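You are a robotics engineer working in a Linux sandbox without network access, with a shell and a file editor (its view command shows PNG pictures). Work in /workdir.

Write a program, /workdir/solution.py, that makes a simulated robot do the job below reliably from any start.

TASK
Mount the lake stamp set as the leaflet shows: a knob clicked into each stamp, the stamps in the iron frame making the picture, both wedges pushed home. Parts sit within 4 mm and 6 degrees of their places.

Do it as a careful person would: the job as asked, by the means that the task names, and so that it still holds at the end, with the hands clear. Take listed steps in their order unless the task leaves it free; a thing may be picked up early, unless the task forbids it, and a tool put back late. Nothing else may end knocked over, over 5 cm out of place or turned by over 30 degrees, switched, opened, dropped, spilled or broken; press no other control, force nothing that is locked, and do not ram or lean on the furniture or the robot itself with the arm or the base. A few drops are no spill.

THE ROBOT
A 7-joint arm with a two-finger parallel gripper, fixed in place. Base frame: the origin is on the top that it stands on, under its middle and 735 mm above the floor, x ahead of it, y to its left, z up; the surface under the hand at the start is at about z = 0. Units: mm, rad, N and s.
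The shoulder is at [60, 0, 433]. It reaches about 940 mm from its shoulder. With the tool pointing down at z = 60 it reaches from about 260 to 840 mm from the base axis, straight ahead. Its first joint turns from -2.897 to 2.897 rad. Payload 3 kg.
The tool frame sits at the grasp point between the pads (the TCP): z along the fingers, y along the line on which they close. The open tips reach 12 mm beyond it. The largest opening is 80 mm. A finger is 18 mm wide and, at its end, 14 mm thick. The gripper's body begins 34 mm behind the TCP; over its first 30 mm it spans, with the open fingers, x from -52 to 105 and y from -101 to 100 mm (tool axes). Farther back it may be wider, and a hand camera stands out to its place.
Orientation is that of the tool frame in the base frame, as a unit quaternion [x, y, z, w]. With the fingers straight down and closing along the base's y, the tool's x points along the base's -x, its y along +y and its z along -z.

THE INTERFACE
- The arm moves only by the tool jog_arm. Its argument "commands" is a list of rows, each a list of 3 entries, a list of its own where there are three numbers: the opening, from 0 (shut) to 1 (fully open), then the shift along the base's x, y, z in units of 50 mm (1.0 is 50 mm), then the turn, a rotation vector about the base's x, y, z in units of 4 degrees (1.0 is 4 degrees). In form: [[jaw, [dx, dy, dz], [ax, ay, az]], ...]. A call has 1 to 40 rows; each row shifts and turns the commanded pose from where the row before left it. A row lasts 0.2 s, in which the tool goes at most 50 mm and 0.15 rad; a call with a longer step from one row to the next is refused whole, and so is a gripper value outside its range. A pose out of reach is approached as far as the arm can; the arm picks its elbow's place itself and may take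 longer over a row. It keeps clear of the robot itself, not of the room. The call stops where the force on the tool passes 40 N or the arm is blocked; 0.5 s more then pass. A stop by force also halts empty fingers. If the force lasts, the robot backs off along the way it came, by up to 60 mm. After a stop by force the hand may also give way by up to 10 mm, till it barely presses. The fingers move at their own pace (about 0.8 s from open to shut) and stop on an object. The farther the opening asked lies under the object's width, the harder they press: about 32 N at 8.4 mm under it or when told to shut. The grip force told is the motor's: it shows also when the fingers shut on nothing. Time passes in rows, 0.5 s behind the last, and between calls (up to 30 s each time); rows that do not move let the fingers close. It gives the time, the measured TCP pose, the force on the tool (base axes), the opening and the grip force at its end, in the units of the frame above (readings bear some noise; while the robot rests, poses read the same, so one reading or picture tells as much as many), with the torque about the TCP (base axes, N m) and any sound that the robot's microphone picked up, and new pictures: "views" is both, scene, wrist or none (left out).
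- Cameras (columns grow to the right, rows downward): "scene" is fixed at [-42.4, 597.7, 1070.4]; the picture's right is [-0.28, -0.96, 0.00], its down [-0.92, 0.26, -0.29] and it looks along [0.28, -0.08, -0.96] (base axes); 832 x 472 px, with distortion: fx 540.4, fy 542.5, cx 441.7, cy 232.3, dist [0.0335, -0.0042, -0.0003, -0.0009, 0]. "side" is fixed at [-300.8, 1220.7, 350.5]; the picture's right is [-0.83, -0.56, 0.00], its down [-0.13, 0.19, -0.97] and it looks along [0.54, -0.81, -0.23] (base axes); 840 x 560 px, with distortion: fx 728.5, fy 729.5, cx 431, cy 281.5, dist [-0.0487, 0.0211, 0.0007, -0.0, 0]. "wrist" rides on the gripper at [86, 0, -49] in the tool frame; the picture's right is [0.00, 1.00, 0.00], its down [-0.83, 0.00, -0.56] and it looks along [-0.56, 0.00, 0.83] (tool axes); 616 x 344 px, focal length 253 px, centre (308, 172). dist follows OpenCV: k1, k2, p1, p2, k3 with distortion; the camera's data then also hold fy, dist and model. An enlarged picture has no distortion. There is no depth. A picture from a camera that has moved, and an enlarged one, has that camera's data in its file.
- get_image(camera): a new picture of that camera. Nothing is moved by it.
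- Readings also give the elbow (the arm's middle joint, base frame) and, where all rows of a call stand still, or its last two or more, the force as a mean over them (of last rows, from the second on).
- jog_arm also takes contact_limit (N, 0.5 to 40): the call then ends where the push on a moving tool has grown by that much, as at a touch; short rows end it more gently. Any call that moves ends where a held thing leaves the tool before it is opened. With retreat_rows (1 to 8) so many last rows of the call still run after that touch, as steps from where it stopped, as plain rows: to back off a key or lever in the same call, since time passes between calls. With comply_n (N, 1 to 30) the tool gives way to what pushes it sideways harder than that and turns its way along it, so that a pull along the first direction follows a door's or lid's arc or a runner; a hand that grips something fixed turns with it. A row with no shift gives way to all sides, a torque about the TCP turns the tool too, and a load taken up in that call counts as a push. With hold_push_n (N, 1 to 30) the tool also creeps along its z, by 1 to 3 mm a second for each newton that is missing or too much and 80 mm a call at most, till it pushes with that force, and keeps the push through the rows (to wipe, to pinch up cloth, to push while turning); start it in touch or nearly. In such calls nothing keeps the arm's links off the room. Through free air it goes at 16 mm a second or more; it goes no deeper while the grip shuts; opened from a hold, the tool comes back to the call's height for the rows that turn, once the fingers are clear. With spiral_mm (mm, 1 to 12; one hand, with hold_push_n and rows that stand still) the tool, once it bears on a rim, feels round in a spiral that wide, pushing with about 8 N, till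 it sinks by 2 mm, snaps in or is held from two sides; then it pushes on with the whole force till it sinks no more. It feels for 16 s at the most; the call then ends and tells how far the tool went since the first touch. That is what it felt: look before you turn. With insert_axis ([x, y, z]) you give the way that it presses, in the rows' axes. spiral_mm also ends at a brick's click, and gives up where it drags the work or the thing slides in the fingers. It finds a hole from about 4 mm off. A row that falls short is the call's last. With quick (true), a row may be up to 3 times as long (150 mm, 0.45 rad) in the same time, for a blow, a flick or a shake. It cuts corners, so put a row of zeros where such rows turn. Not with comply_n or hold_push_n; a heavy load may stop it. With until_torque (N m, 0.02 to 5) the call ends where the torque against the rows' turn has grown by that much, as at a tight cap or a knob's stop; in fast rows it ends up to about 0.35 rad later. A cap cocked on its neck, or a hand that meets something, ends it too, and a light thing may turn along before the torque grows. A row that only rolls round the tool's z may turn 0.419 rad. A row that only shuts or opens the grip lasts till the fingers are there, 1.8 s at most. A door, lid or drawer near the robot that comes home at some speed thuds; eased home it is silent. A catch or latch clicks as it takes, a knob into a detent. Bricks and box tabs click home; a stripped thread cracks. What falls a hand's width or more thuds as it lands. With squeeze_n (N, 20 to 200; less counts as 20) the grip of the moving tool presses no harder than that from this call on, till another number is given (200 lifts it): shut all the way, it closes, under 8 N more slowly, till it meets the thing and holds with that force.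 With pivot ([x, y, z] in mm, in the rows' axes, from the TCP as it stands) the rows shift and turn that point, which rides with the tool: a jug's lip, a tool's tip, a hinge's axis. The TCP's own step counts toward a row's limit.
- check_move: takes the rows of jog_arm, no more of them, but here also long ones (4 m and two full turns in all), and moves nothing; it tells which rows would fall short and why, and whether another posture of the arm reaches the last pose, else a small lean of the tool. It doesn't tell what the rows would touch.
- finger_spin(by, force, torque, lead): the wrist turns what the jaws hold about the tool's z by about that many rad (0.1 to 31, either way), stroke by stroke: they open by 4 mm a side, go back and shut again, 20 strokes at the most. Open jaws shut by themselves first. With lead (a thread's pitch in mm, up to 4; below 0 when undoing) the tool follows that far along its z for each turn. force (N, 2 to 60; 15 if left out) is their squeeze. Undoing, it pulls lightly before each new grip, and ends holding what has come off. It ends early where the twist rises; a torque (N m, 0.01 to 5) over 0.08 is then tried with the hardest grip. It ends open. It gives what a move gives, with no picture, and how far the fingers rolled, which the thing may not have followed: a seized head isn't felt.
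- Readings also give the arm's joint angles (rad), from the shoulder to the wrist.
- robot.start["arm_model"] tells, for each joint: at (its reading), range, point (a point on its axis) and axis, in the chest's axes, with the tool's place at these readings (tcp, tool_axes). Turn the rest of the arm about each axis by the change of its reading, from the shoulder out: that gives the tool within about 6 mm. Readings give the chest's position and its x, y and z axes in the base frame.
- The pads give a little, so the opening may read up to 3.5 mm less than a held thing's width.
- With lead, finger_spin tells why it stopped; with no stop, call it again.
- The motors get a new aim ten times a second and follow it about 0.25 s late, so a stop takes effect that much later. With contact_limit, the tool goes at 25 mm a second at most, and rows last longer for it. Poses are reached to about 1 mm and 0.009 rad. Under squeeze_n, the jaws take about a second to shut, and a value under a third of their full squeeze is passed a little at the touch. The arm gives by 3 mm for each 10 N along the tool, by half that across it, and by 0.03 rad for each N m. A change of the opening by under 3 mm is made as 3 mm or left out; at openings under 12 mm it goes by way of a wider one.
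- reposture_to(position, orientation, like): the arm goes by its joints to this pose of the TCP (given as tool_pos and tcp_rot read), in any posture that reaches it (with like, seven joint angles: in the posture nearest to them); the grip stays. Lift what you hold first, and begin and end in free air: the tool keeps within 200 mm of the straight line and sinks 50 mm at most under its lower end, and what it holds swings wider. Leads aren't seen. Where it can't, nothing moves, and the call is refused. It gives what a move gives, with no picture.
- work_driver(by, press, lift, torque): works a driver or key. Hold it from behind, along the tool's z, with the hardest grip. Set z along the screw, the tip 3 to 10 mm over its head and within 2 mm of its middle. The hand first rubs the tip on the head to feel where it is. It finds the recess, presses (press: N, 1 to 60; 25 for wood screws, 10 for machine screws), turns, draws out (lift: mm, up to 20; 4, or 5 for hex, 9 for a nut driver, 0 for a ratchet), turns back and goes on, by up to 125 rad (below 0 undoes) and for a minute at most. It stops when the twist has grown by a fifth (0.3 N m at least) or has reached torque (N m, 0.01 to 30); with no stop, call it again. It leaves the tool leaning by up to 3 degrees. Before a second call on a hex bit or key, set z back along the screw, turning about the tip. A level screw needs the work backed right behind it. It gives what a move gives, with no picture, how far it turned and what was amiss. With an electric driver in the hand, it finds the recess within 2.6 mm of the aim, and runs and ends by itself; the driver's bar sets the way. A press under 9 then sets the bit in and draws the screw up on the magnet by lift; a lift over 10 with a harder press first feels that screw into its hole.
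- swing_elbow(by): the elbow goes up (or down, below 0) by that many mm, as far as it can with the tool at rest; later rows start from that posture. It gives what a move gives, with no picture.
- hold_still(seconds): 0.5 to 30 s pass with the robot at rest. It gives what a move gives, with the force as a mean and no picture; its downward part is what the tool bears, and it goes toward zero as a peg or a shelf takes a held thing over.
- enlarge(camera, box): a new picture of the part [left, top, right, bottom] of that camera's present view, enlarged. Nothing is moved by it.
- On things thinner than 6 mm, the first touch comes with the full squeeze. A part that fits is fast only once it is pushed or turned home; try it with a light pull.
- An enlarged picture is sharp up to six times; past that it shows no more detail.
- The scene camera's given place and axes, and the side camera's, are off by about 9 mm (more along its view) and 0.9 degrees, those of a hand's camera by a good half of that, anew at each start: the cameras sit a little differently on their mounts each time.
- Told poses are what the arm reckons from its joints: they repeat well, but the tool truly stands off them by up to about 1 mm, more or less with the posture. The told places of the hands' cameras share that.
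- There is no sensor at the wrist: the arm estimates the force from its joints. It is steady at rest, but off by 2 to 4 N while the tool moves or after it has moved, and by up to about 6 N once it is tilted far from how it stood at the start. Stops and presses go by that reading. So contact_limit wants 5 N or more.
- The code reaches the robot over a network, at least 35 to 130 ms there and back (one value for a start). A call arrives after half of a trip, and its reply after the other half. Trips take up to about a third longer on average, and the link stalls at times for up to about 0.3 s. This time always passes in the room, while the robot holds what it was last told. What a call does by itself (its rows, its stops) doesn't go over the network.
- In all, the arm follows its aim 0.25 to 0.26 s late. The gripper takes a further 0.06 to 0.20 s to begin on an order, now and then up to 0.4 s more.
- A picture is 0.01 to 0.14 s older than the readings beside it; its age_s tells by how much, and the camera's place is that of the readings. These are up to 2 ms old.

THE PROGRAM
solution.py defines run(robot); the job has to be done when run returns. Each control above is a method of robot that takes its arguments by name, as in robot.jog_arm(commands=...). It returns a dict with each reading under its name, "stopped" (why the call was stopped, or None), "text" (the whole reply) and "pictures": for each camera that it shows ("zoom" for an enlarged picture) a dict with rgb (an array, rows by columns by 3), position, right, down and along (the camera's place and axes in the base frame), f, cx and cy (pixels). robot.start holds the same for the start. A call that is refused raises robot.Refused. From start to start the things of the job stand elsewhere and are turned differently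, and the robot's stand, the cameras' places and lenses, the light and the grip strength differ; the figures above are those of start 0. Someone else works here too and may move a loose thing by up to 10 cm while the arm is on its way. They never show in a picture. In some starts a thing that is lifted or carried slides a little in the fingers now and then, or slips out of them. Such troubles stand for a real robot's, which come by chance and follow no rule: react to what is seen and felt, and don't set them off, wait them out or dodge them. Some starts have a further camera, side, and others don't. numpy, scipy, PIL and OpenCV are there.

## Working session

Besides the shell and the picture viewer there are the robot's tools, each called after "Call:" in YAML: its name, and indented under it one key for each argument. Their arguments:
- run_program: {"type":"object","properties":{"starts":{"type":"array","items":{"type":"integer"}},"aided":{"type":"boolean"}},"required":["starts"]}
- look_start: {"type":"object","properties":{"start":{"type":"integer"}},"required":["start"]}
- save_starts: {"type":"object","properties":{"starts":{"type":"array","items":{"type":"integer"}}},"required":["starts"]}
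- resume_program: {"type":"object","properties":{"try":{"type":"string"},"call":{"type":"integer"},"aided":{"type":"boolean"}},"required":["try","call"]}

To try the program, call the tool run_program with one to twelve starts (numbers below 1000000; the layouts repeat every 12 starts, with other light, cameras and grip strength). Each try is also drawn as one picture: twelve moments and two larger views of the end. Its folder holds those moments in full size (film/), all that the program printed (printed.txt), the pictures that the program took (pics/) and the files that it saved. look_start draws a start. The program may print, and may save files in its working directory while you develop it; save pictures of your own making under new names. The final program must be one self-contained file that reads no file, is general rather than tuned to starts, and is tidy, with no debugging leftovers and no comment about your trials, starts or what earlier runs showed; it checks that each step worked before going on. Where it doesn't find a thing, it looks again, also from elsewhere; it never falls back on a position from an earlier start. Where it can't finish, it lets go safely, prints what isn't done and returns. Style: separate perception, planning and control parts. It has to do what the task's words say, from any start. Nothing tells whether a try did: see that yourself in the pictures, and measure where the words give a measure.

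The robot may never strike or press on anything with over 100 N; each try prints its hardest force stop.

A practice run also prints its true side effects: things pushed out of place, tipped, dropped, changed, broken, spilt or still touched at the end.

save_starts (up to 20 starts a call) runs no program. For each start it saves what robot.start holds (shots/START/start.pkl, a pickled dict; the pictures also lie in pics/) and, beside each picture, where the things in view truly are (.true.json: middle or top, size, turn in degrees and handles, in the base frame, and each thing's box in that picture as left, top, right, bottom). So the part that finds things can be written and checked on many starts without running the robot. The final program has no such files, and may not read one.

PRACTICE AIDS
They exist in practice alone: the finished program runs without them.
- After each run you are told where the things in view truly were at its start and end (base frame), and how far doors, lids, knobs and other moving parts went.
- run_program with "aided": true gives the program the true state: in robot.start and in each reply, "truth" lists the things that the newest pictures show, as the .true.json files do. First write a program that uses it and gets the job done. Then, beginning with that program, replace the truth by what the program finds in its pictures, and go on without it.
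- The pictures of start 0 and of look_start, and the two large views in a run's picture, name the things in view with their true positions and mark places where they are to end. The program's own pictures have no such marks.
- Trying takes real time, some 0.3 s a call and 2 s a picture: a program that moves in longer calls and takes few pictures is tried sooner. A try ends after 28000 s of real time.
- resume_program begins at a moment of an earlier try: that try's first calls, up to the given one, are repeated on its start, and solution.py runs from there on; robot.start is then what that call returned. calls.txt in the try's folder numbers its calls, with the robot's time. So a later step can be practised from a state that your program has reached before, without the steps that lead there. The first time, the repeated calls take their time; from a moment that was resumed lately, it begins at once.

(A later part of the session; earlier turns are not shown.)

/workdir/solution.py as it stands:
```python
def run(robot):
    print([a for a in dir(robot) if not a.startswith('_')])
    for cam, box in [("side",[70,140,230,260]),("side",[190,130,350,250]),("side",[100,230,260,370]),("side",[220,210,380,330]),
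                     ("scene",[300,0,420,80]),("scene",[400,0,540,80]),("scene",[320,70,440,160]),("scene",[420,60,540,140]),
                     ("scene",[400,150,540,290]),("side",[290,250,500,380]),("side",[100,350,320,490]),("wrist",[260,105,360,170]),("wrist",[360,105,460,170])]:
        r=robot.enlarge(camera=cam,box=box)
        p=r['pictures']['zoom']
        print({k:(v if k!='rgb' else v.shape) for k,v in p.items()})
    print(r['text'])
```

Call:
run_program:
  starts: [0]
  aided: true

```text
start 0: the program ran to its end; ended at 1 s after 13 calls; force stops 0; side effects: none; picture: runs/003_start0/film.png
truly, at the start (base frame, mm): treetop stamp middle [364.0, 776.0, 15.0], turned 49.0 degrees; cloud stamp middle [166.0, 756.0, 16.0], turned -42.0 degrees; bird stamp middle [185.0, 150.0, 16.0], turned 180.0 degrees; trunk stamp middle [312.0, 258.0, 16.0], turned -32.0 degrees; hillside stamp middle [112.0, 424.0, 13.0], turned -103.0 degrees; peak stamp middle [264.0, 780.0, 14.0], turned -95.0 degrees; ripple stamp middle [270.0, 160.0, 16.0], turned 180.0 degrees; shore stamp middle [80.0, 325.0, 10.0], turned -97.0 degrees; bay stamp middle [274.0, 712.0, 16.0], turned -104.0 degrees; short wedge middle [433.0, 215.0, 39.0], turned -90.0 degrees; long wedge middle [183.0, 430.0, 39.0], turned -90.0 degrees; stamp knob middle [343.0, 605.0, 13.0], turned -81.0 degrees; stamp knob middle [411.0, 492.0, 13.0], turned 18.0 degrees; stamp knob middle [405.0, 645.0, 13.0], turned -1.0 degrees; stamp knob middle [446.0, 434.0, 13.0], turned -146.0 degrees; stamp knob middle [261.0, 646.0, 13.0], turned -157.0 degrees
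truly, at the end (base frame, mm): treetop stamp middle [364.0, 776.0, 15.0], turned 49.0 degrees; cloud stamp middle [166.0, 756.0, 16.0], turned -42.0 degrees; bird stamp middle [185.0, 150.0, 16.0], turned 180.0 degrees; trunk stamp middle [312.0, 258.0, 16.0], turned -32.0 degrees; hillside stamp middle [112.0, 424.0, 13.0], turned -103.0 degrees; peak stamp middle [264.0, 780.0, 14.0], turned -95.0 degrees; ripple stamp middle [270.0, 160.0, 16.0], turned 180.0 degrees; shore stamp middle [80.0, 325.0, 10.0], turned -97.0 degrees; bay stamp middle [274.0, 712.0, 16.0], turned -104.0 degrees; short wedge middle [433.0, 215.0, 39.0], turned -90.0 degrees; long wedge middle [183.0, 430.0, 39.0], turned -90.0 degrees; stamp knob middle [343.0, 605.0, 13.0], turned -81.0 degrees; stamp knob middle [411.0, 492.0, 13.0], turned 18.0 degrees; stamp knob middle [405.0, 645.0, 13.0], turned -1.0 degrees; stamp knob middle [446.0, 434.0, 13.0], turned -146.0 degrees; stamp knob middle [261.0, 646.0, 13.0], turned -157.0 degrees
]), 'along': array([ 0.5438, -0.8057, -0.2347]), 'f': 3414.5, 'cx': 1036.2, 'cy': 336.4, 'age_s': 0.025, 'rgb': (564, 840, 3)}
{'position': array([ -42.4,  597.7, 1070.4]), 'right': array([-0.2765, -0.961 ,  0.    ]), 'down': array([-0.9207,  0.2649, -0.2867]), 'along': array([ 0.2756, -0.0793, -0.958 ]), 'f': 3237.6, 'cx': 902.2, 'cy': 1377.3, 'age_s': 0.027, 'rgb': (474, 832, 3)}
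{'position': array([ -42.4,  597.7, 1070.4]), 'right': array([-0.2765, -0.961 ,  0.    ]), 'down': array([-0.9207,  0.2649, -0.2867]), 'along': array([ 0.2756, -0.0793, -0.958 ]), 'f': 3222.9, 'cx': 247.6, 'cy': 1373.3, 'age_s': 0.04, 'rgb': (474, 832, 3)}
{'position': array([ -42.4,  597.7, 1070.4]), 'right': array([-0.2765, -0.961 ,  0.    ]), 'down': array([-0.9207,  0.2649, -0.2867]), 'along': array([ 0.2756, -0.0793, -0.958 ]), 'f': 2863.1, 'cx': 741.7, 'cy': 853.9, 'age_s': 0.03, 'rgb': (474, 832, 3)}
{'position': array([ -42.4,  597.7, 1070.4]), 'right': array([-0.2765, -0.961 ,  0.    ]), 'down': array([-0.9207,  0.2649, -0.2867]), 'along': array([ 0.2756, -0.0793, -0.958 ]), 'f': 3230.8, 'cx': 187.3, 'cy': 1022.4, 'age_s': 0.02, 'rgb': (474, 832, 3)}
{'position': array([ -42.4,  597.7, 1070.4]), 'right': array([-0.2765, -0.961 ,  0.    ]), 'down': array([-0.9207,  0.2649, -0.2867]), 'along': array([ 0.2756, -0.0793, -0.958 ]), 'f': 1836.8, 'cx': 319.8, 'cy': 278.2, 'age_s': 0.033, 'rgb': (474, 832, 3)}
{'position': array([-300.8, 1220.7,  350.5]), 'right': array([-0.8288, -0.5595,  0.    ]), 'down': array([-0.1313,  0.1946, -0.9721]), 'along': array([ 0.5438, -0.8057, -0.2347]), 'f': 2908.3, 'cx': 564.0, 'cy': 148.3, 'age_s': 0.034, 'rgb': (564, 840, 3)}
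{'position': array([-300.8, 1220.7,  350.5]), 'right': array([-0.8288, -0.5595,  0.    ]), 'down': array([-0.1313,  0.1946, -0.9721]), 'along': array([ 0.5438, -0.8057, -0.2347]), 'f': 2733.0, 'cx': 1257.0, 'cy': -241.4, 'age_s': 0.047, 'rgb': (564, 840, 3)}
{'position': array([343.5, 319.7, 381.1]), 'right': array([-1.3e-03,  1.0e+00,  1.0e-04]), 'down': array([0.8262, 0.001 , 0.5634]), 'along': array([ 5.634e-01,  8.000e-04, -8.262e-01]), 'f': 1338.3, 'cx': 297.4, 'cy': 354.6, 'age_s': 0.03, 'rgb': (344, 616, 3)}
{'position': array([343.5, 319.7, 381.1]), 'right': array([-1.3e-03,  1.0e+00,  1.0e-04]), 'down': array([0.8262, 0.001 , 0.5634]), 'along': array([ 5.634e-01,  8.000e-04, -8.262e-01]), 'f': 1338.3, 'cx': -231.8, 'cy': 354.6, 'age_s': 0.033, 'rgb': (344, 616, 3)}
5.29 times; it has an f, cx and cy of its own
```

```bash
cd /workdir; ls -R runs/003_start0; head -c 1200 runs/003_start0/printed.txt; cat runs/003_start0/calls.txt; python3 -c "
import cv2, numpy as np,glob
f=sorted(glob.glob('runs/003_start0/pics/*zoom.png'))
ims=[cv2.imread(a) for a in f]
cv2.imwrite('dev/a.png',np.vstack([np.hstack(ims[:2]),np.hstack(ims[2:4])]))
cv2.imwrite('dev/b.png',np.vstack([np.hstack(ims[4:6]),np.hstack(ims[6:8])]))
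cv2.imwrite('dev/c.png',np.vstack([np.hstack(ims[9:11]),cv2.resize(np.hstack([i[::-1,::-1] for i in ims[11:13]]),(1680,469))]))
"
```

```text
runs/003_start0:
calls.txt
film
film.png
pics
printed.txt
solution.py

runs/003_start0/film:
00_0s.png
01_0s.png
02_0s.png
03_0s.png
04_0s.png
05_0s.png
06_1s.png
07_1s.png
08_1s.png
09_1s.png
10_1s.png
11_1s.png

runs/003_start0/pics:
000_scene.json
000_scene.png
000_side.json
000_side.png
000_wrist.json
000_wrist.png
001_zoom.json
001_zoom.png
002_zoom.json
002_zoom.png
003_zoom.json
003_zoom.png
004_zoom.json
004_zoom.png
005_zoom.json
005_zoom.png
006_zoom.json
006_zoom.png
007_zoom.json
007_zoom.png
008_zoom.json
008_zoom.png
009_zoom.json
009_zoom.png
010_zoom.json
010_zoom.png
011_zoom.json
011_zoom.png
012_zoom.json
012_zoom.png
013_zoom.json
013_zoom.png
['Refused', 'start']
{'position': array([-300.8, 1220.7,  350.5]), 'right': array([-0.8288, -0.5595,  0.    ]), 'down': array([-0.1313,  0.1946, -0.9721]), 'along': array([ 0.5438, -0.8057, -0.2347]), 'f': 3379.0, 'cx': 1735.7, 'cy': 664.4, 'age_s': 0.042, 'rgb': (564, 840, 3)}
{'position': array([-300.8, 1220.7,  350.5]), 'right': array([-0.8288, -0.5595,  0.    ]), 'down': array([-0.1313,  0.1946, -0.9721]), 'along': array([ 0.5438, -0.8057, -0.2347]), 'f': 3397.8, 'cx': 1175.2, 'cy': 710.9, 'age_s': 0.032, 'rgb': (564, 840, 3)}
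{'position': array([-300.8, 1220.7,  350.5]), 'right': array([-0.8288, -0.5595,  0.    ]), 'down': array([-0.1313,  0.1946, -0.9721]), 'along': array([ 0.5438, -0.8057, -0.2347]), 'f': 2912.4, 'cx': 1430.7, 'cy': 208.0, 'age_s': 0.045, 'rgb': (564, 840, 3)}
{'position': array([-300.8, 1220.7,  350.5]), 'right': array([-0.8288, -0.5595,  0.    ]), 'down': array([-0.1313,  0.1946, -0.9721]), 'along': array([ 0.5438, -0.8057, -0.2347]), 'f': 3414.5, 'cx': 1036.2, 'cy': 336.4, 'age_s': 0.025, 'rgb': (564, 840, 3)}
{'position': array([ -42.4,  597.7, 1070.4]), 'right': array([-0.2765, -0.961 ,  0.    ]), 'down': array([-0.9207,  0.2649, -0.2867]), 'along': arr1 0.1 s enlarge
2 0.2 s enlarge
3 0.2 s enlarge
4 0.3 s enlarge
5 0.4 s enlarge
6 0.5 s enlarge
7 0.6 s enlarge
8 0.7 s enlarge
9 0.8 s enlarge
10 0.8 s enlarge
11 0.9 s enlarge
12 1.0 s enlarge
13 1.1 s enlarge
```

View /workdir/dev/a.png

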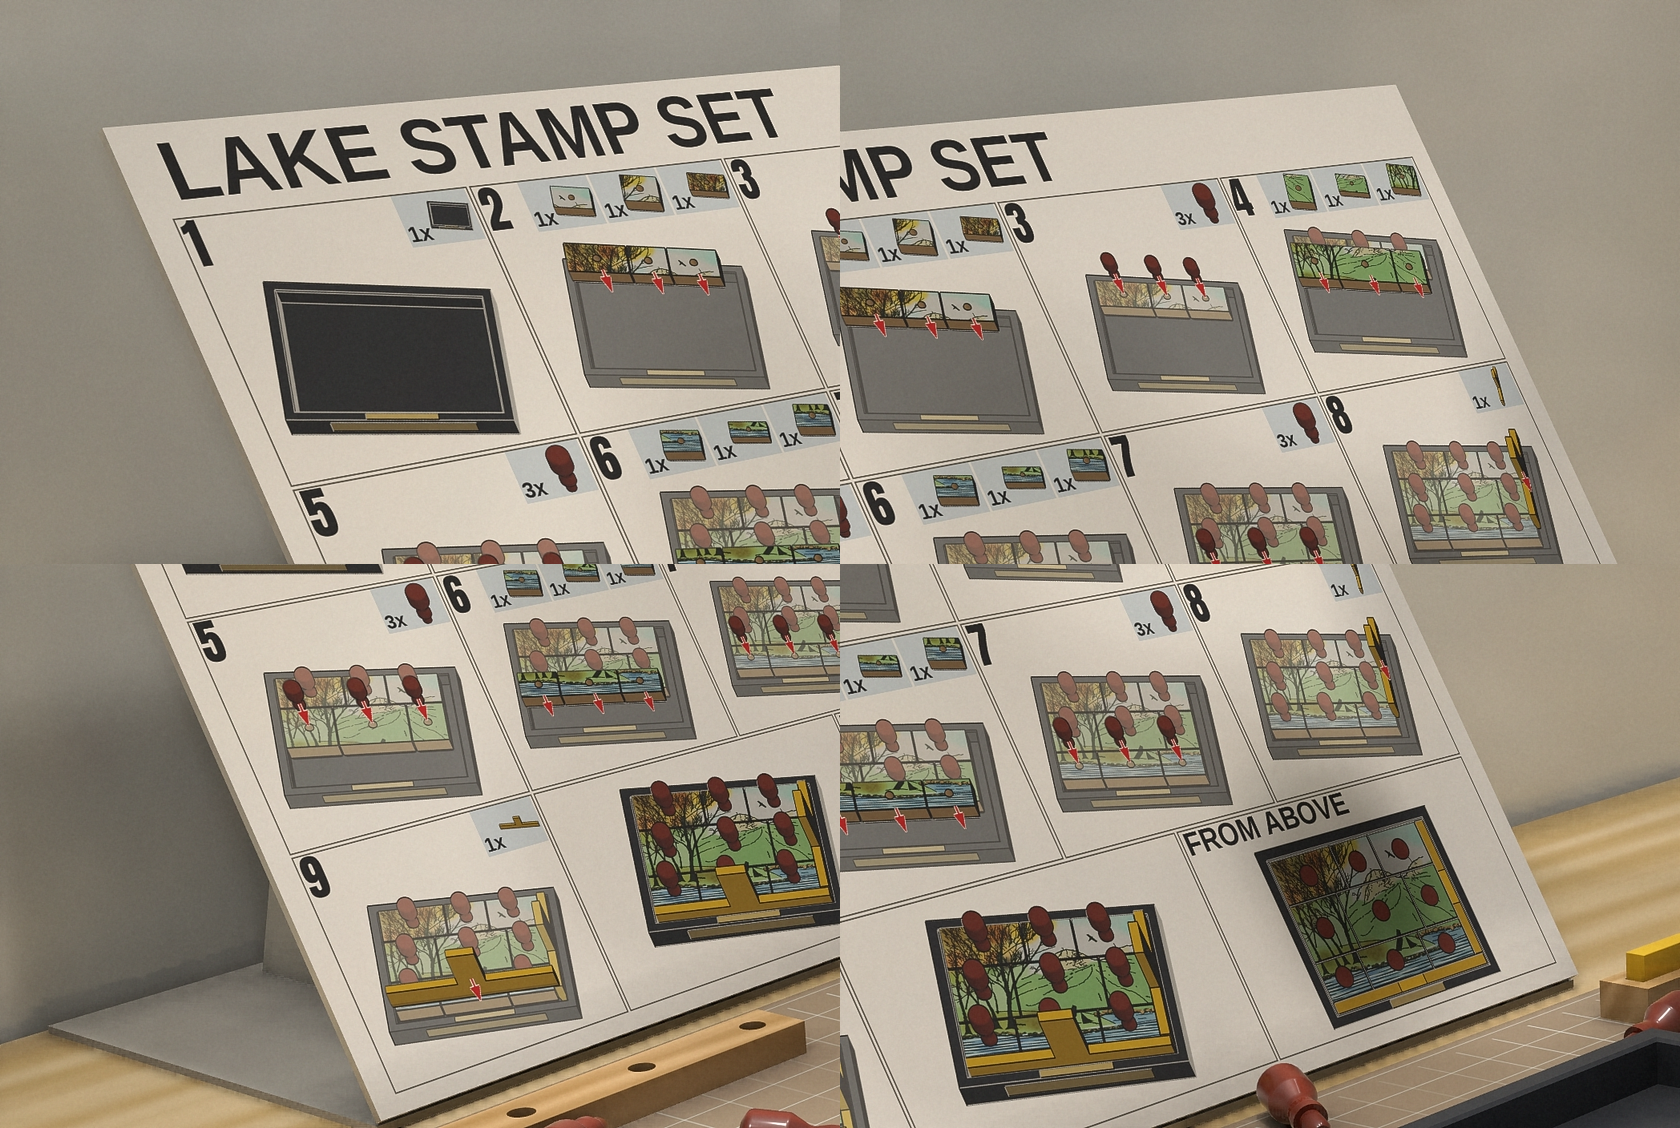

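View /workdir/dev/b.png

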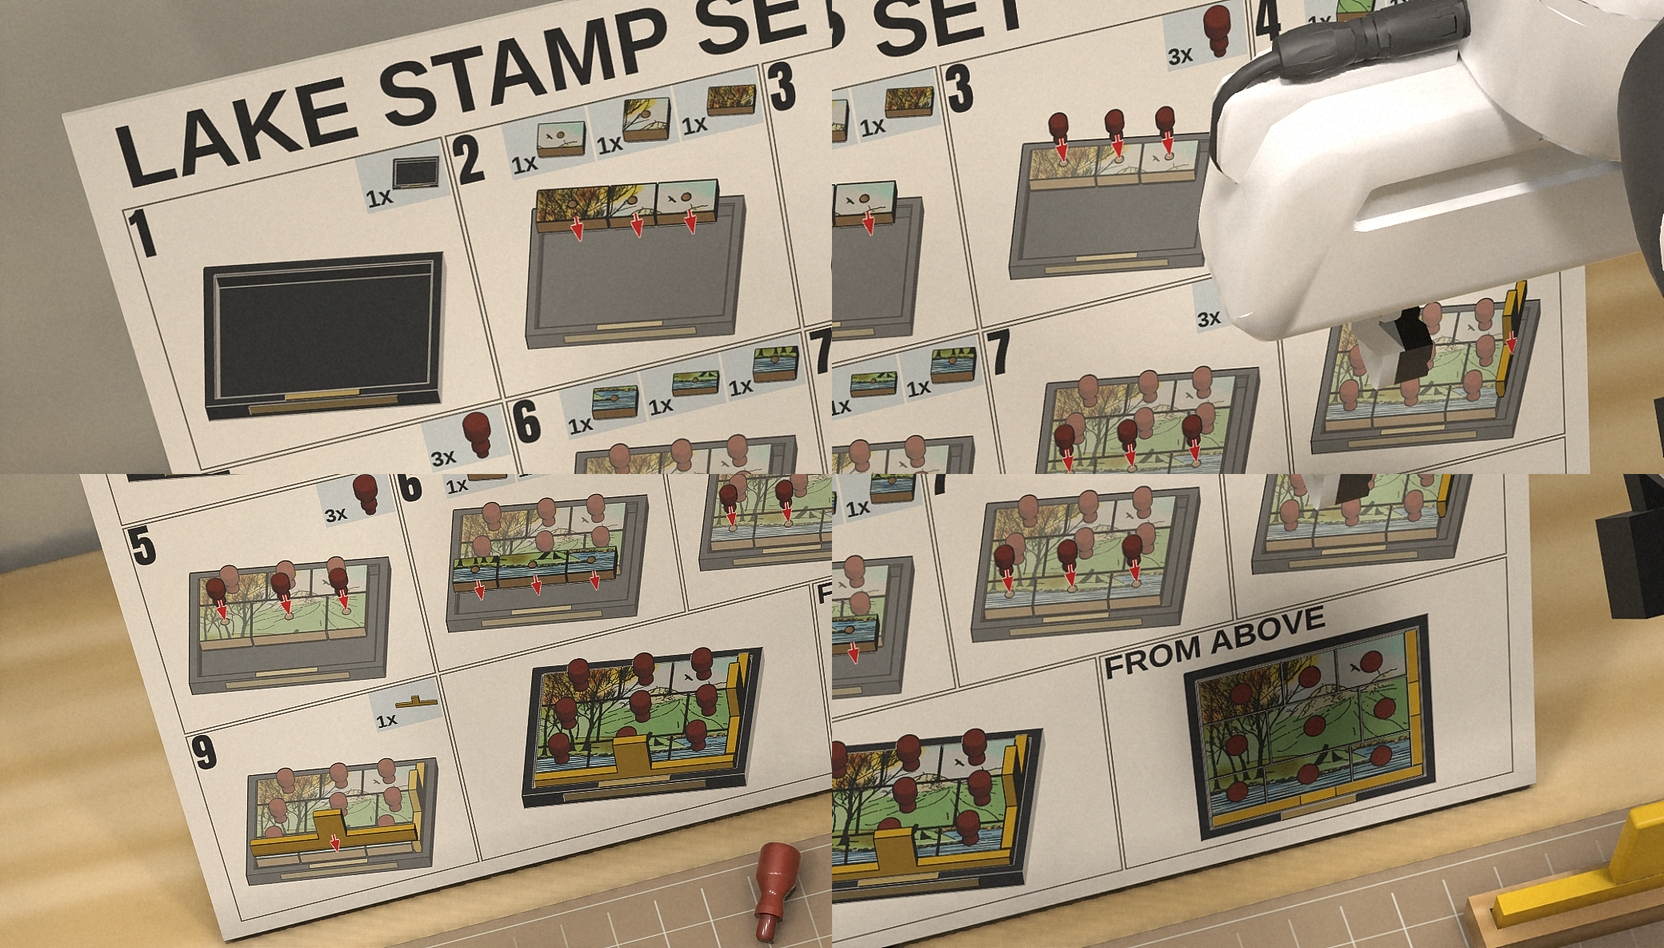

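View /workdir/dev/c.png

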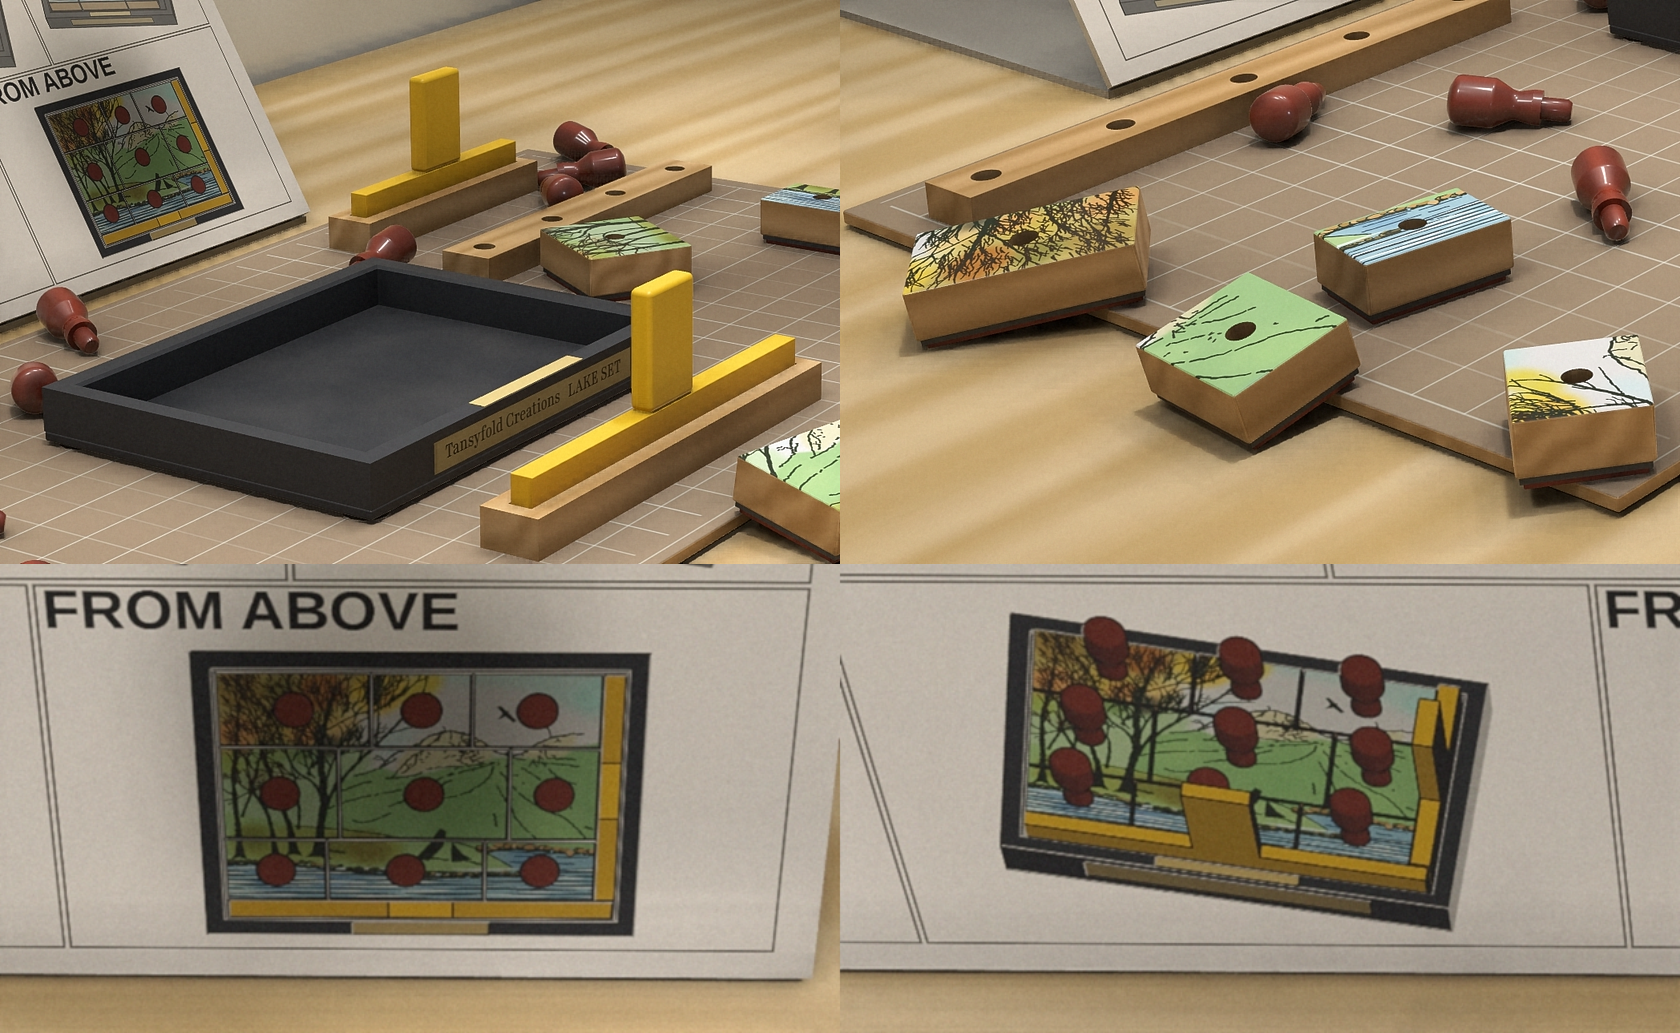

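View /workdir/runs/003_start0/film.png

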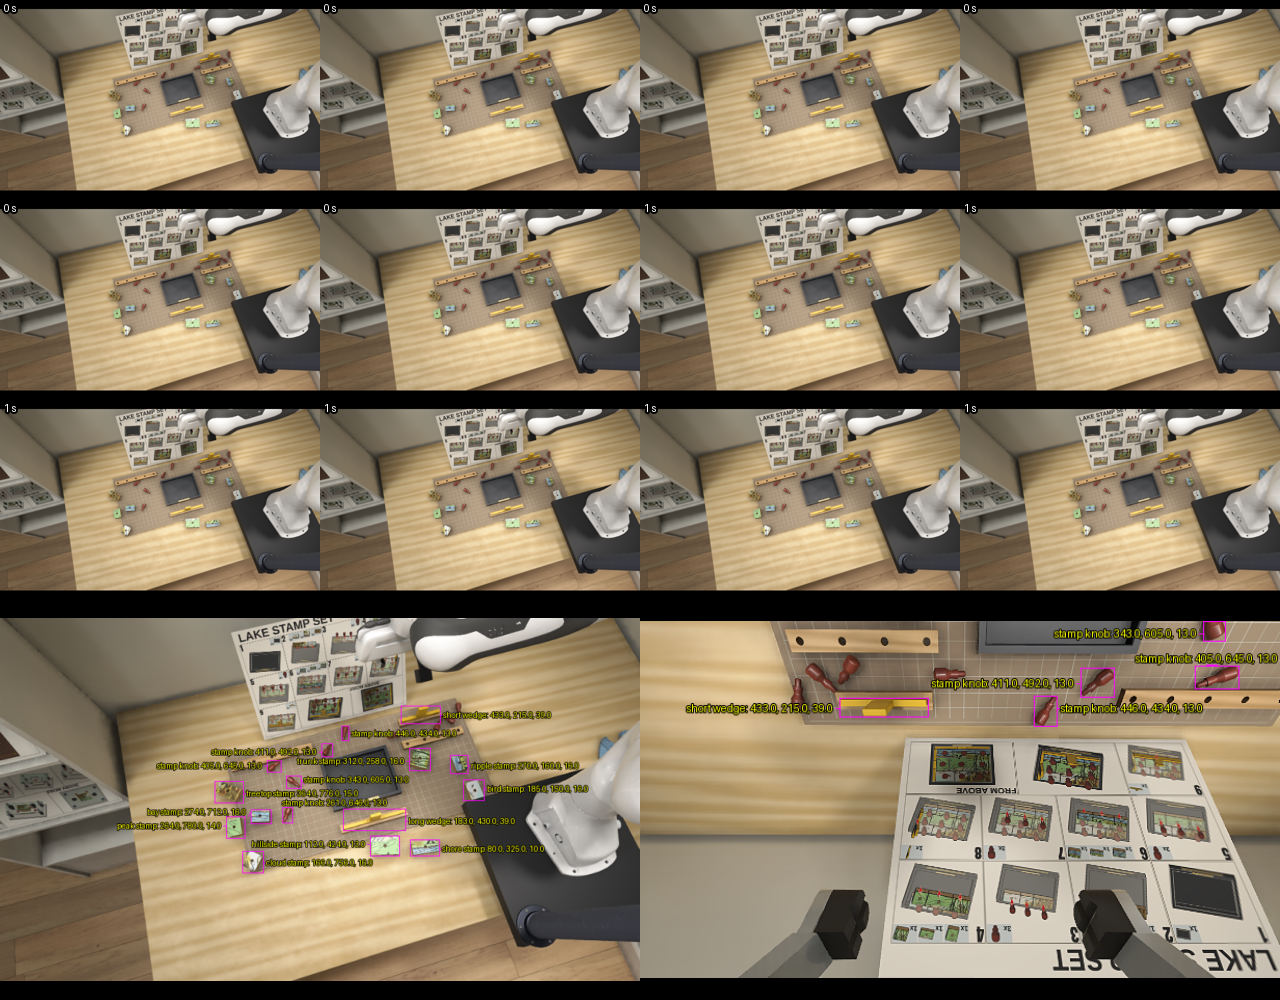

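```bash
cd /workdir; python3 -c "
import json,glob
s=set()
for f in glob.glob('shots/*/pics/*.true.json'):
    for t in json.load(open(f))['things']: s.add((t['name'],tuple(t['size'])))
print(sorted(s))"
cat > dev/lib0.py <<'E'
import numpy as np, cv2, pickle, time
from scipy.spatial.transform import Rotation as Rot
np.set_printoptions(precision=2, suppress=True, linewidth=160)
DOWN=np.diag([-1.,1,-1])
def Rz(d): return Rot.from_euler('z',d,degrees=True).as_matrix()
def Ry(d): return Rot.from_euler('y',d,degrees=True).as_matrix()
def Rx(d): return Rot.from_euler('x',d,degrees=True).as_matrix()
class A:
    def __init__(s,robot):
        s.r=robot; s.last=robot.start; s.jaw=1.0; s.log=[]
    @property
    def p(s): return np.array(s.last['tool_pos'],float)
    @property
    def R(s): return Rot.from_quat(s.last['tcp_rot']).as_matrix()
    def go(s,p,R=None,jaw=None,step=40,ang=7,still=0,verbose=False,**kw):
        if jaw is not None: s.jaw=jaw
        R=s.R if R is None else R
        d=np.array(p,float)-s.p; w=Rot.from_matrix(R@s.R.T).as_rotvec(degrees=True)
        n=int(max(1,np.ceil(np.linalg.norm(d)/step),np.ceil(np.linalg.norm(w)/ang)))
        rows=[[s.jaw,list(map(float,d/n/50)),list(map(float,w/n/4))]]*n+[[s.jaw,[0,0,0],[0,0,0]]]*still
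        for i in range(0,len(rows),40):
            s.last=s.r.jog_arm(commands=rows[i:i+40],**kw)
            if s.last['stopped']: break
        e=s.p-np.array(p); ew=Rot.from_matrix(s.R@R.T).as_rotvec(degrees=True)
        print('go',np.array(p,float),'err',e,ew,'F',s.last['ft_force'],'w',s.last['gripper_width'],s.last['finger_force'],'stop',s.last['stopped'],'t',s.last['t'], s.last.get('sound',''))
        if verbose: print(s.last['text'])
        return s.last
    def pic(s,cam='wrist',box=None,tag=''):
        r=s.r.get_image(camera=cam) if box is None else s.r.enlarge(camera=cam,box=[int(b) for b in box])
        p=dict(r['pictures'][cam if box is None else 'zoom']); p['tcp']=s.p; p['R']=s.R; p['tag']=tag; p['cam']=cam; p['truth']=r.get('truth'); p['q']=s.last['joint angles']
        s.log.append(p); return p
    def save(s,name='log.pkl'):
        pickle.dump(s.log,open(name,'wb'))
def proj(c,P):
    d=np.asarray(P,float)-c['position']; z=d@c['along']
    return np.stack([c['cx']+c['f']*(d@c['right'])/z, c['cy']+c.get('fy',c['f'])*(d@c['down'])/z],-1)
def zoom_at(a,cam,P,half,tag=''):
    c=a.r.start['pictures'][cam] if cam!='wrist' else None
    if c is None:
        R=a.R; c=dict(position=a.p+R@[86,0,-49],right=R[:,1],down=R@[-.826,0,-.563],along=R@[-.563,0,.826],f=252.9,cx=308,cy=172); h,w=344,616
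    else: h,w=c['rgb'].shape[:2]
    u=proj(c,P); r=half*c['f']/((np.array(P)-c['position'])@c['along'])
    return a.pic(cam,[max(0,u[0]-r*w/h),max(0,u[1]-r),min(w,u[0]+r*w/h),min(h,u[1]+r)],tag)
E
cat > dev/e1.py <<'E'
def run(robot):
    a=A(robot)
    t=time.time()
    a.go([300,430,250],DOWN,verbose=True)
    a.go([300,430,250],DOWN)
    a.go([300,430,250],DOWN)
    r=robot.get_image(camera='wrist'); print(r.keys(), r['text'])
    print(robot.check_move(commands=[[1,[0,0,-2],[0,0,0]],[1,[12,0,0],[0,0,0]]]))
    for yaw,z in ((0,200),(0,120),(60,160),(120,160),(180,160),(90,250)):
        a.go([300,430,z],Rz(yaw)@DOWN,still=1)
        print(a.last['joint angles'])
        a.pic()
        zoom_at(a,'wrist',[300,430,20],90)
        zoom_at(a,'side',a.p+[0,0,60],110)
    a.go([300,430,250],Rz(56)@DOWN,still=1)
    zoom_at(a,'side',a.p+[0,0,60],110)
    a.go([300,430,250],Rz(34)@DOWN,still=1)
    zoom_at(a,'side',a.p+[0,0,60],110)
    a.go([300,430,250],Rz(34)@DOWN,still=4,jaw=0.0)
    zoom_at(a,'side',a.p+[0,0,10],40)
    a.pic()
    a.go([300,430,250],Rz(124)@DOWN,still=1,jaw=0.3)
    zoom_at(a,'side',a.p+[0,0,60],110)
    zoom_at(a,'side',a.p+[0,0,10],40)
    a.pic()
    print(time.time()-t)
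    a.save()
E
cat dev/lib0.py dev/e1.py > solution.py
```

```text
[('bay stamp', (47.0, 31.0, 20.0)), ('bird stamp', (53.0, 35.0, 20.0)), ('cloud stamp', (41.0, 35.0, 20.0)), ('hillside stamp', (71.0, 45.0, 20.0)), ('long wedge', (167.0, 8.0, 66.0)), ('peak stamp', (37.0, 45.0, 20.0)), ('ripple stamp', (43.0, 31.0, 20.0)), ('shore stamp', (67.0, 31.0, 20.0)), ('short wedge', (112.0, 8.0, 66.0)), ('stamp knob', (17.0, 17.0, 41.0)), ('treetop stamp', (63.0, 35.0, 20.0)), ('trunk stamp', (49.0, 45.0, 20.0))]
```

Call:
run_program:
  starts: [0]
  aided: true

```text
start 0: the program ran to its end; ended at 29 s after 40 calls; force stops 0; side effects: none; picture: runs/004_start0/film.png
truly, at the start (base frame, mm): treetop stamp middle [364.0, 776.0, 15.0], turned 49.0 degrees; cloud stamp middle [166.0, 756.0, 16.0], turned -42.0 degrees; bird stamp middle [185.0, 150.0, 16.0], turned 180.0 degrees; trunk stamp middle [312.0, 258.0, 16.0], turned -32.0 degrees; hillside stamp middle [112.0, 424.0, 13.0], turned -103.0 degrees; peak stamp middle [264.0, 780.0, 14.0], turned -95.0 degrees; ripple stamp middle [270.0, 160.0, 16.0], turned 180.0 degrees; shore stamp middle [80.0, 325.0, 10.0], turned -97.0 degrees; bay stamp middle [274.0, 712.0, 16.0], turned -104.0 degrees; short wedge middle [433.0, 215.0, 39.0], turned -90.0 degrees; long wedge middle [183.0, 430.0, 39.0], turned -90.0 degrees; stamp knob middle [343.0, 605.0, 13.0], turned -81.0 degrees; stamp knob middle [411.0, 492.0, 13.0], turned 18.0 degrees; stamp knob middle [405.0, 645.0, 13.0], turned -1.0 degrees; stamp knob middle [446.0, 434.0, 13.0], turned -146.0 degrees; stamp knob middle [261.0, 646.0, 13.0], turned -157.0 degrees
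truly, at the end (base frame, mm): treetop stamp middle [364.0, 776.0, 15.0], turned 49.0 degrees; cloud stamp middle [166.0, 756.0, 16.0], turned -42.0 degrees; bird stamp middle [185.0, 150.0, 16.0], turned 180.0 degrees; trunk stamp middle [312.0, 258.0, 16.0], turned -32.0 degrees; hillside stamp middle [112.0, 424.0, 13.0], turned -103.0 degrees; peak stamp middle [264.0, 780.0, 14.0], turned -95.0 degrees; ripple stamp middle [270.0, 160.0, 16.0], turned 180.0 degrees; shore stamp middle [80.0, 325.0, 10.0], turned -97.0 degrees; bay stamp middle [274.0, 712.0, 16.0], turned -104.0 degrees; short wedge middle [433.0, 215.0, 39.0], turned -90.0 degrees; long wedge middle [183.0, 430.0, 39.0], turned -90.0 degrees; stamp knob middle [343.0, 605.0, 13.0], turned -81.0 degrees; stamp knob middle [411.0, 492.0, 13.0], turned 18.0 degrees; stamp knob middle [405.0, 645.0, 13.0], turned -1.0 degrees; stamp knob middle [446.0, 434.0, 13.0], turned -146.0 degrees; stamp knob middle [261.0, 646.0, 13.0], turned -157.0 degrees
': 'bay stamp', 'centre': [274.0, 712.0, 16.0], 'size': [47.0, 31.0, 20.0], 'yaw': -104.0, 'tilt': 0, 'foot_top_z': [6.0, 26.0]}, {'name': 'short wedge', 'centre': [433.0, 215.0, 39.0], 'size': [112.0, 8.0, 66.0], 'yaw': -90.0, 'tilt': 0, 'foot_top_z': [6.0, 72.0]}, {'name': 'long wedge', 'centre': [183.0, 430.0, 39.0], 'size': [167.0, 8.0, 66.0], 'yaw': -90.0, 'tilt': 0, 'foot_top_z': [6.0, 72.0]}, {'name': 'stamp knob', 'centre': [343.0, 605.0, 13.0], 'size': [17.0, 17.0, 41.0], 'yaw': -81.0, 'tilt': 81, 'foot_top_z': [0.0, 27.0]}, {'name': 'stamp knob', 'centre': [411.0, 492.0, 13.0], 'size': [17.0, 17.0, 41.0], 'yaw': 18.0, 'tilt': 81, 'foot_top_z': [0.0, 27.0]}, {'name': 'stamp knob', 'centre': [405.0, 645.0, 13.0], 'size': [17.0, 17.0, 41.0], 'yaw':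 -1.0, 'tilt': 81, 'foot_top_z': [0.0, 27.0]}, {'name': 'stamp knob', 'centre': [446.0, 434.0, 13.0], 'size': [17.0, 17.0, 41.0], 'yaw': -146.0, 'tilt': 81, 'foot_top_z': [0.0, 27.0]}, {'name': 'stamp knob', 'centre': [261.0, 646.0, 13.0], 'size': [17.0, 17.0, 41.0], 'yaw': -157.0, 'tilt': 81, 'foot_top_z': [0.0, 27.0]}], 'pictures': {}}
go [300. 430. 200.] err [-0.2 -0.2  0.6] [0. 0. 0.] F [1.0, 0.7, -0.6] w 80.0 0.1 stop None t 5.9 
[0.888, 0.267, 0.161, 2.424, -0.098, 0.456, 1.131]
go [300. 430. 120.] err [ 0.4  0.6 -0.7] [0. 0. 0.] F [1.1, 0.3, -0.2] w 80.0 0.0 stop None t 7.5 
[0.935, 0.492, 0.099, 2.375, -0.171, 0.281, 1.185]
go [300. 430. 160.] err [ 0.4 -0.3  0.1] [ 0.17 -0.3   0.26] F [0.1, -0.4, -0.8] w 80.0 0.0 stop None t 10.3 
[0.66, 0.401, 0.349, 2.4, -0.374, 0.382, 0.279]
go [300. 430. 160.] err [ 0.7 -0.6  0. ] [-0.37 -0.18  0.25] F [1.1, 0.7, -0.8] w 80.0 0.0 stop None t 13.1 
[0.445, 0.449, 0.541, 2.377, -0.572, 0.438, -0.627]
go [300. 430. 160.] err [-0.8  0.1 -0.2] [-0.34  0.   -0.34] F [0.6, 0.6, -0.2] w 80.0 0.1 stop None t 15.9 
[0.248, 0.524, 0.724, 2.356, -0.763, 0.506, -1.538]
go [300. 430. 250.] err [0.9 0.3 0.3] [0.24 0.08 0.08] F [0.9, 0.6, -1.4] w 80.0 0.1 stop None t 19.6 
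[0.337, 0.188, 0.705, 2.421, -0.216, 0.586, -0.358]
go [300. 430. 250.] err [-0.4  0.1 -0.6] [ 0.06 -0.36 -0.05] F [-0.9, -0.1, -1.3] w 80.0 0.1 stop None t 21.7 
go [300. 430. 250.] err [ 0.   0.3 -0.1] [-0.14  0.08  0.08] F [-0.6, 0.2, -1.0] w 80.0 0.0 stop None t 23.4 
go [300. 430. 250.] err [ 0.1  0.3 -0.2] [-0.14  0.08  0.08] F [-0.6, 0.3, -1.0] w 0.0 24.8 stop None t 25.0 
go [300. 430. 250.] err [-0.3  0.   0.2] [-0.15  0.21 -0.05] F [0.6, -0.9, -1.2] w 24.1 0.0 stop None t 28.6 
31.210253715515137
```

```bash
cd /workdir; cut -c1-420 runs/004_start0/printed.txt | head -60; ls runs/004_start0; python3 -c "
import cv2, numpy as np,pickle
L=pickle.load(open('runs/004_start0/log.pkl','rb'))
for i,p in enumerate(L): print(i,p['cam'],p['rgb'].shape,p['f'])
im=lambda i:L[i]['rgb'][...,::-1]
cv2.imwrite('dev/a.png',np.vstack([np.hstack([im(3*i),im(3*i+1)]) for i in (0,1,2)]))
cv2.imwrite('dev/b.png',np.vstack([np.hstack([im(19),im(22)]),np.hstack([im(20),im(23)])]))
"
```

```text
go [300. 430. 250.] err [ 0.9 -0.3  0.4] [0.   0.   0.11] F [1.5, -0.3, -1.0] w 80.0 0.0 stop None t 2.3 
t: 2.3
tool_pos: [300.9, 429.7, 250.4]
tcp_rot: [-0.001, 1.0, 0.0, 0.0]
ft_force: [1.5, -0.3, -1.0]
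wrist_torque: [-0.09, 0.28, -0.17]
gripper_width: 80.0
finger_force: 0.0
joint angles: [0.878, 0.143, 0.178, 2.424, -0.047, 0.576, 1.093]
elbow: [129.2, 106.0, 734.2]
joints allow a turn about the tool's z of: [1.047, -5.411]
chest position: [0.0, 0.1, 433.1]
chest axes: [[1.0, 0.0, 0.0], [0.0, 1.0, 0.0], [0.0, 0.0, 1.0]]
go [300. 430. 250.] err [-0.1 -0.3  0.2] [0.   0.   0.11] F [1.1, -1.1, -1.7] w 80.0 0.0 stop None t 3.8 
go [300. 430. 250.] err [-0.2  0.  -1. ] [ 0.    0.   -0.46] F [0.6, -0.7, -0.2] w 80.0 0.1 stop None t 4.6 
dict_keys(['stopped', 'text', 'taken', 'truth', 'pictures']) taken
{'stopped': None, 'text': 'would fall short: row 2 (row 2: the arm is stretched; short by 161.0 mm and 0.0 rad; no clear posture reaches the last pose from here)', 'would fall short': 'row 2 (row 2: the arm is stretched; short by 161.0 mm and 0.0 rad; no clear posture reaches the last pose from here)', 'truth': [{'name': 'treetop stamp', 'centre': [364.0, 776.0, 15.0], 'size': [63.0, 35.0, 20.0], 'yaw': 49.0, 'tilt':
go [300. 430. 200.] err [-0.2 -0.2  0.6] [0. 0. 0.] F [1.0, 0.7, -0.6] w 80.0 0.1 stop None t 5.9 
[0.888, 0.267, 0.161, 2.424, -0.098, 0.456, 1.131]
go [300. 430. 120.] err [ 0.4  0.6 -0.7] [0. 0. 0.] F [1.1, 0.3, -0.2] w 80.0 0.0 stop None t 7.5 
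[0.935, 0.492, 0.099, 2.375, -0.171, 0.281, 1.185]
go [300. 430. 160.] err [ 0.4 -0.3  0.1] [ 0.17 -0.3   0.26] F [0.1, -0.4, -0.8] w 80.0 0.0 stop None t 10.3 
[0.66, 0.401, 0.349, 2.4, -0.374, 0.382, 0.279]
go [300. 430. 160.] err [ 0.7 -0.6  0. ] [-0.37 -0.18  0.25] F [1.1, 0.7, -0.8] w 80.0 0.0 stop None t 13.1 
[0.445, 0.449, 0.541, 2.377, -0.572, 0.438, -0.627]
go [300. 430. 160.] err [-0.8  0.1 -0.2] [-0.34  0.   -0.34] F [0.6, 0.6, -0.2] w 80.0 0.1 stop None t 15.9 
[0.248, 0.524, 0.724, 2.356, -0.763, 0.506, -1.538]
go [300. 430. 250.] err [0.9 0.3 0.3] [0.24 0.08 0.08] F [0.9, 0.6, -1.4] w 80.0 0.1 stop None t 19.6 
[0.337, 0.188, 0.705, 2.421, -0.216, 0.586, -0.358]
go [300. 430. 250.] err [-0.4  0.1 -0.6] [ 0.06 -0.36 -0.05] F [-0.9, -0.1, -1.3] w 80.0 0.1 stop None t 21.7 
go [300. 430. 250.] err [ 0.   0.3 -0.1] [-0.14  0.08  0.08] F [-0.6, 0.2, -1.0] w 80.0 0.0 stop None t 23.4 
go [300. 430. 250.] err [ 0.1  0.3 -0.2] [-0.14  0.08  0.08] F [-0.6, 0.3, -1.0] w 0.0 24.8 stop None t 25.0 
go [300. 430. 250.] err [-0.3  0.   0.2] [-0.15  0.21 -0.05] F [0.6, -0.9, -1.2] w 24.1 0.0 stop None t 28.6 
31.210253715515137
calls.txt
film
film.png
log.pkl
pics
printed.txt
solution.py
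0 wrist (344, 616, 3) 252.9
1 wrist (344, 616, 3) 455.4
2 side (564, 840, 3) 2495.2
3 wrist (344, 616, 3) 252.9
4 wrist (344, 616, 3) 325.8
5 side (564, 840, 3) 2551.3
6 wrist (344, 616, 3) 252.9
7 wrist (344, 616, 3) 390.4
8 side (564, 840, 3) 2517.7
9 wrist (344, 616, 3) 252.9
10 wrist (344, 616, 3) 391.8
11 side (564, 840, 3) 2528.2
12 wrist (344, 616, 3) 252.9
13 wrist (344, 616, 3) 388.3
14 side (564, 840, 3) 2517.7
15 wrist (344, 616, 3) 252.9
16 wrist (344, 616, 3) 530.4
17 side (564, 840, 3) 2460.4
18 side (564, 840, 3) 2461.2
19 side (564, 840, 3) 2461.2
20 side (564, 840, 3) 6824.2
21 wrist (344, 616, 3) 252.9
22 side (564, 840, 3) 2461.2
23 side (564, 840, 3) 6855.7
24 wrist (344, 616, 3) 252.9
```

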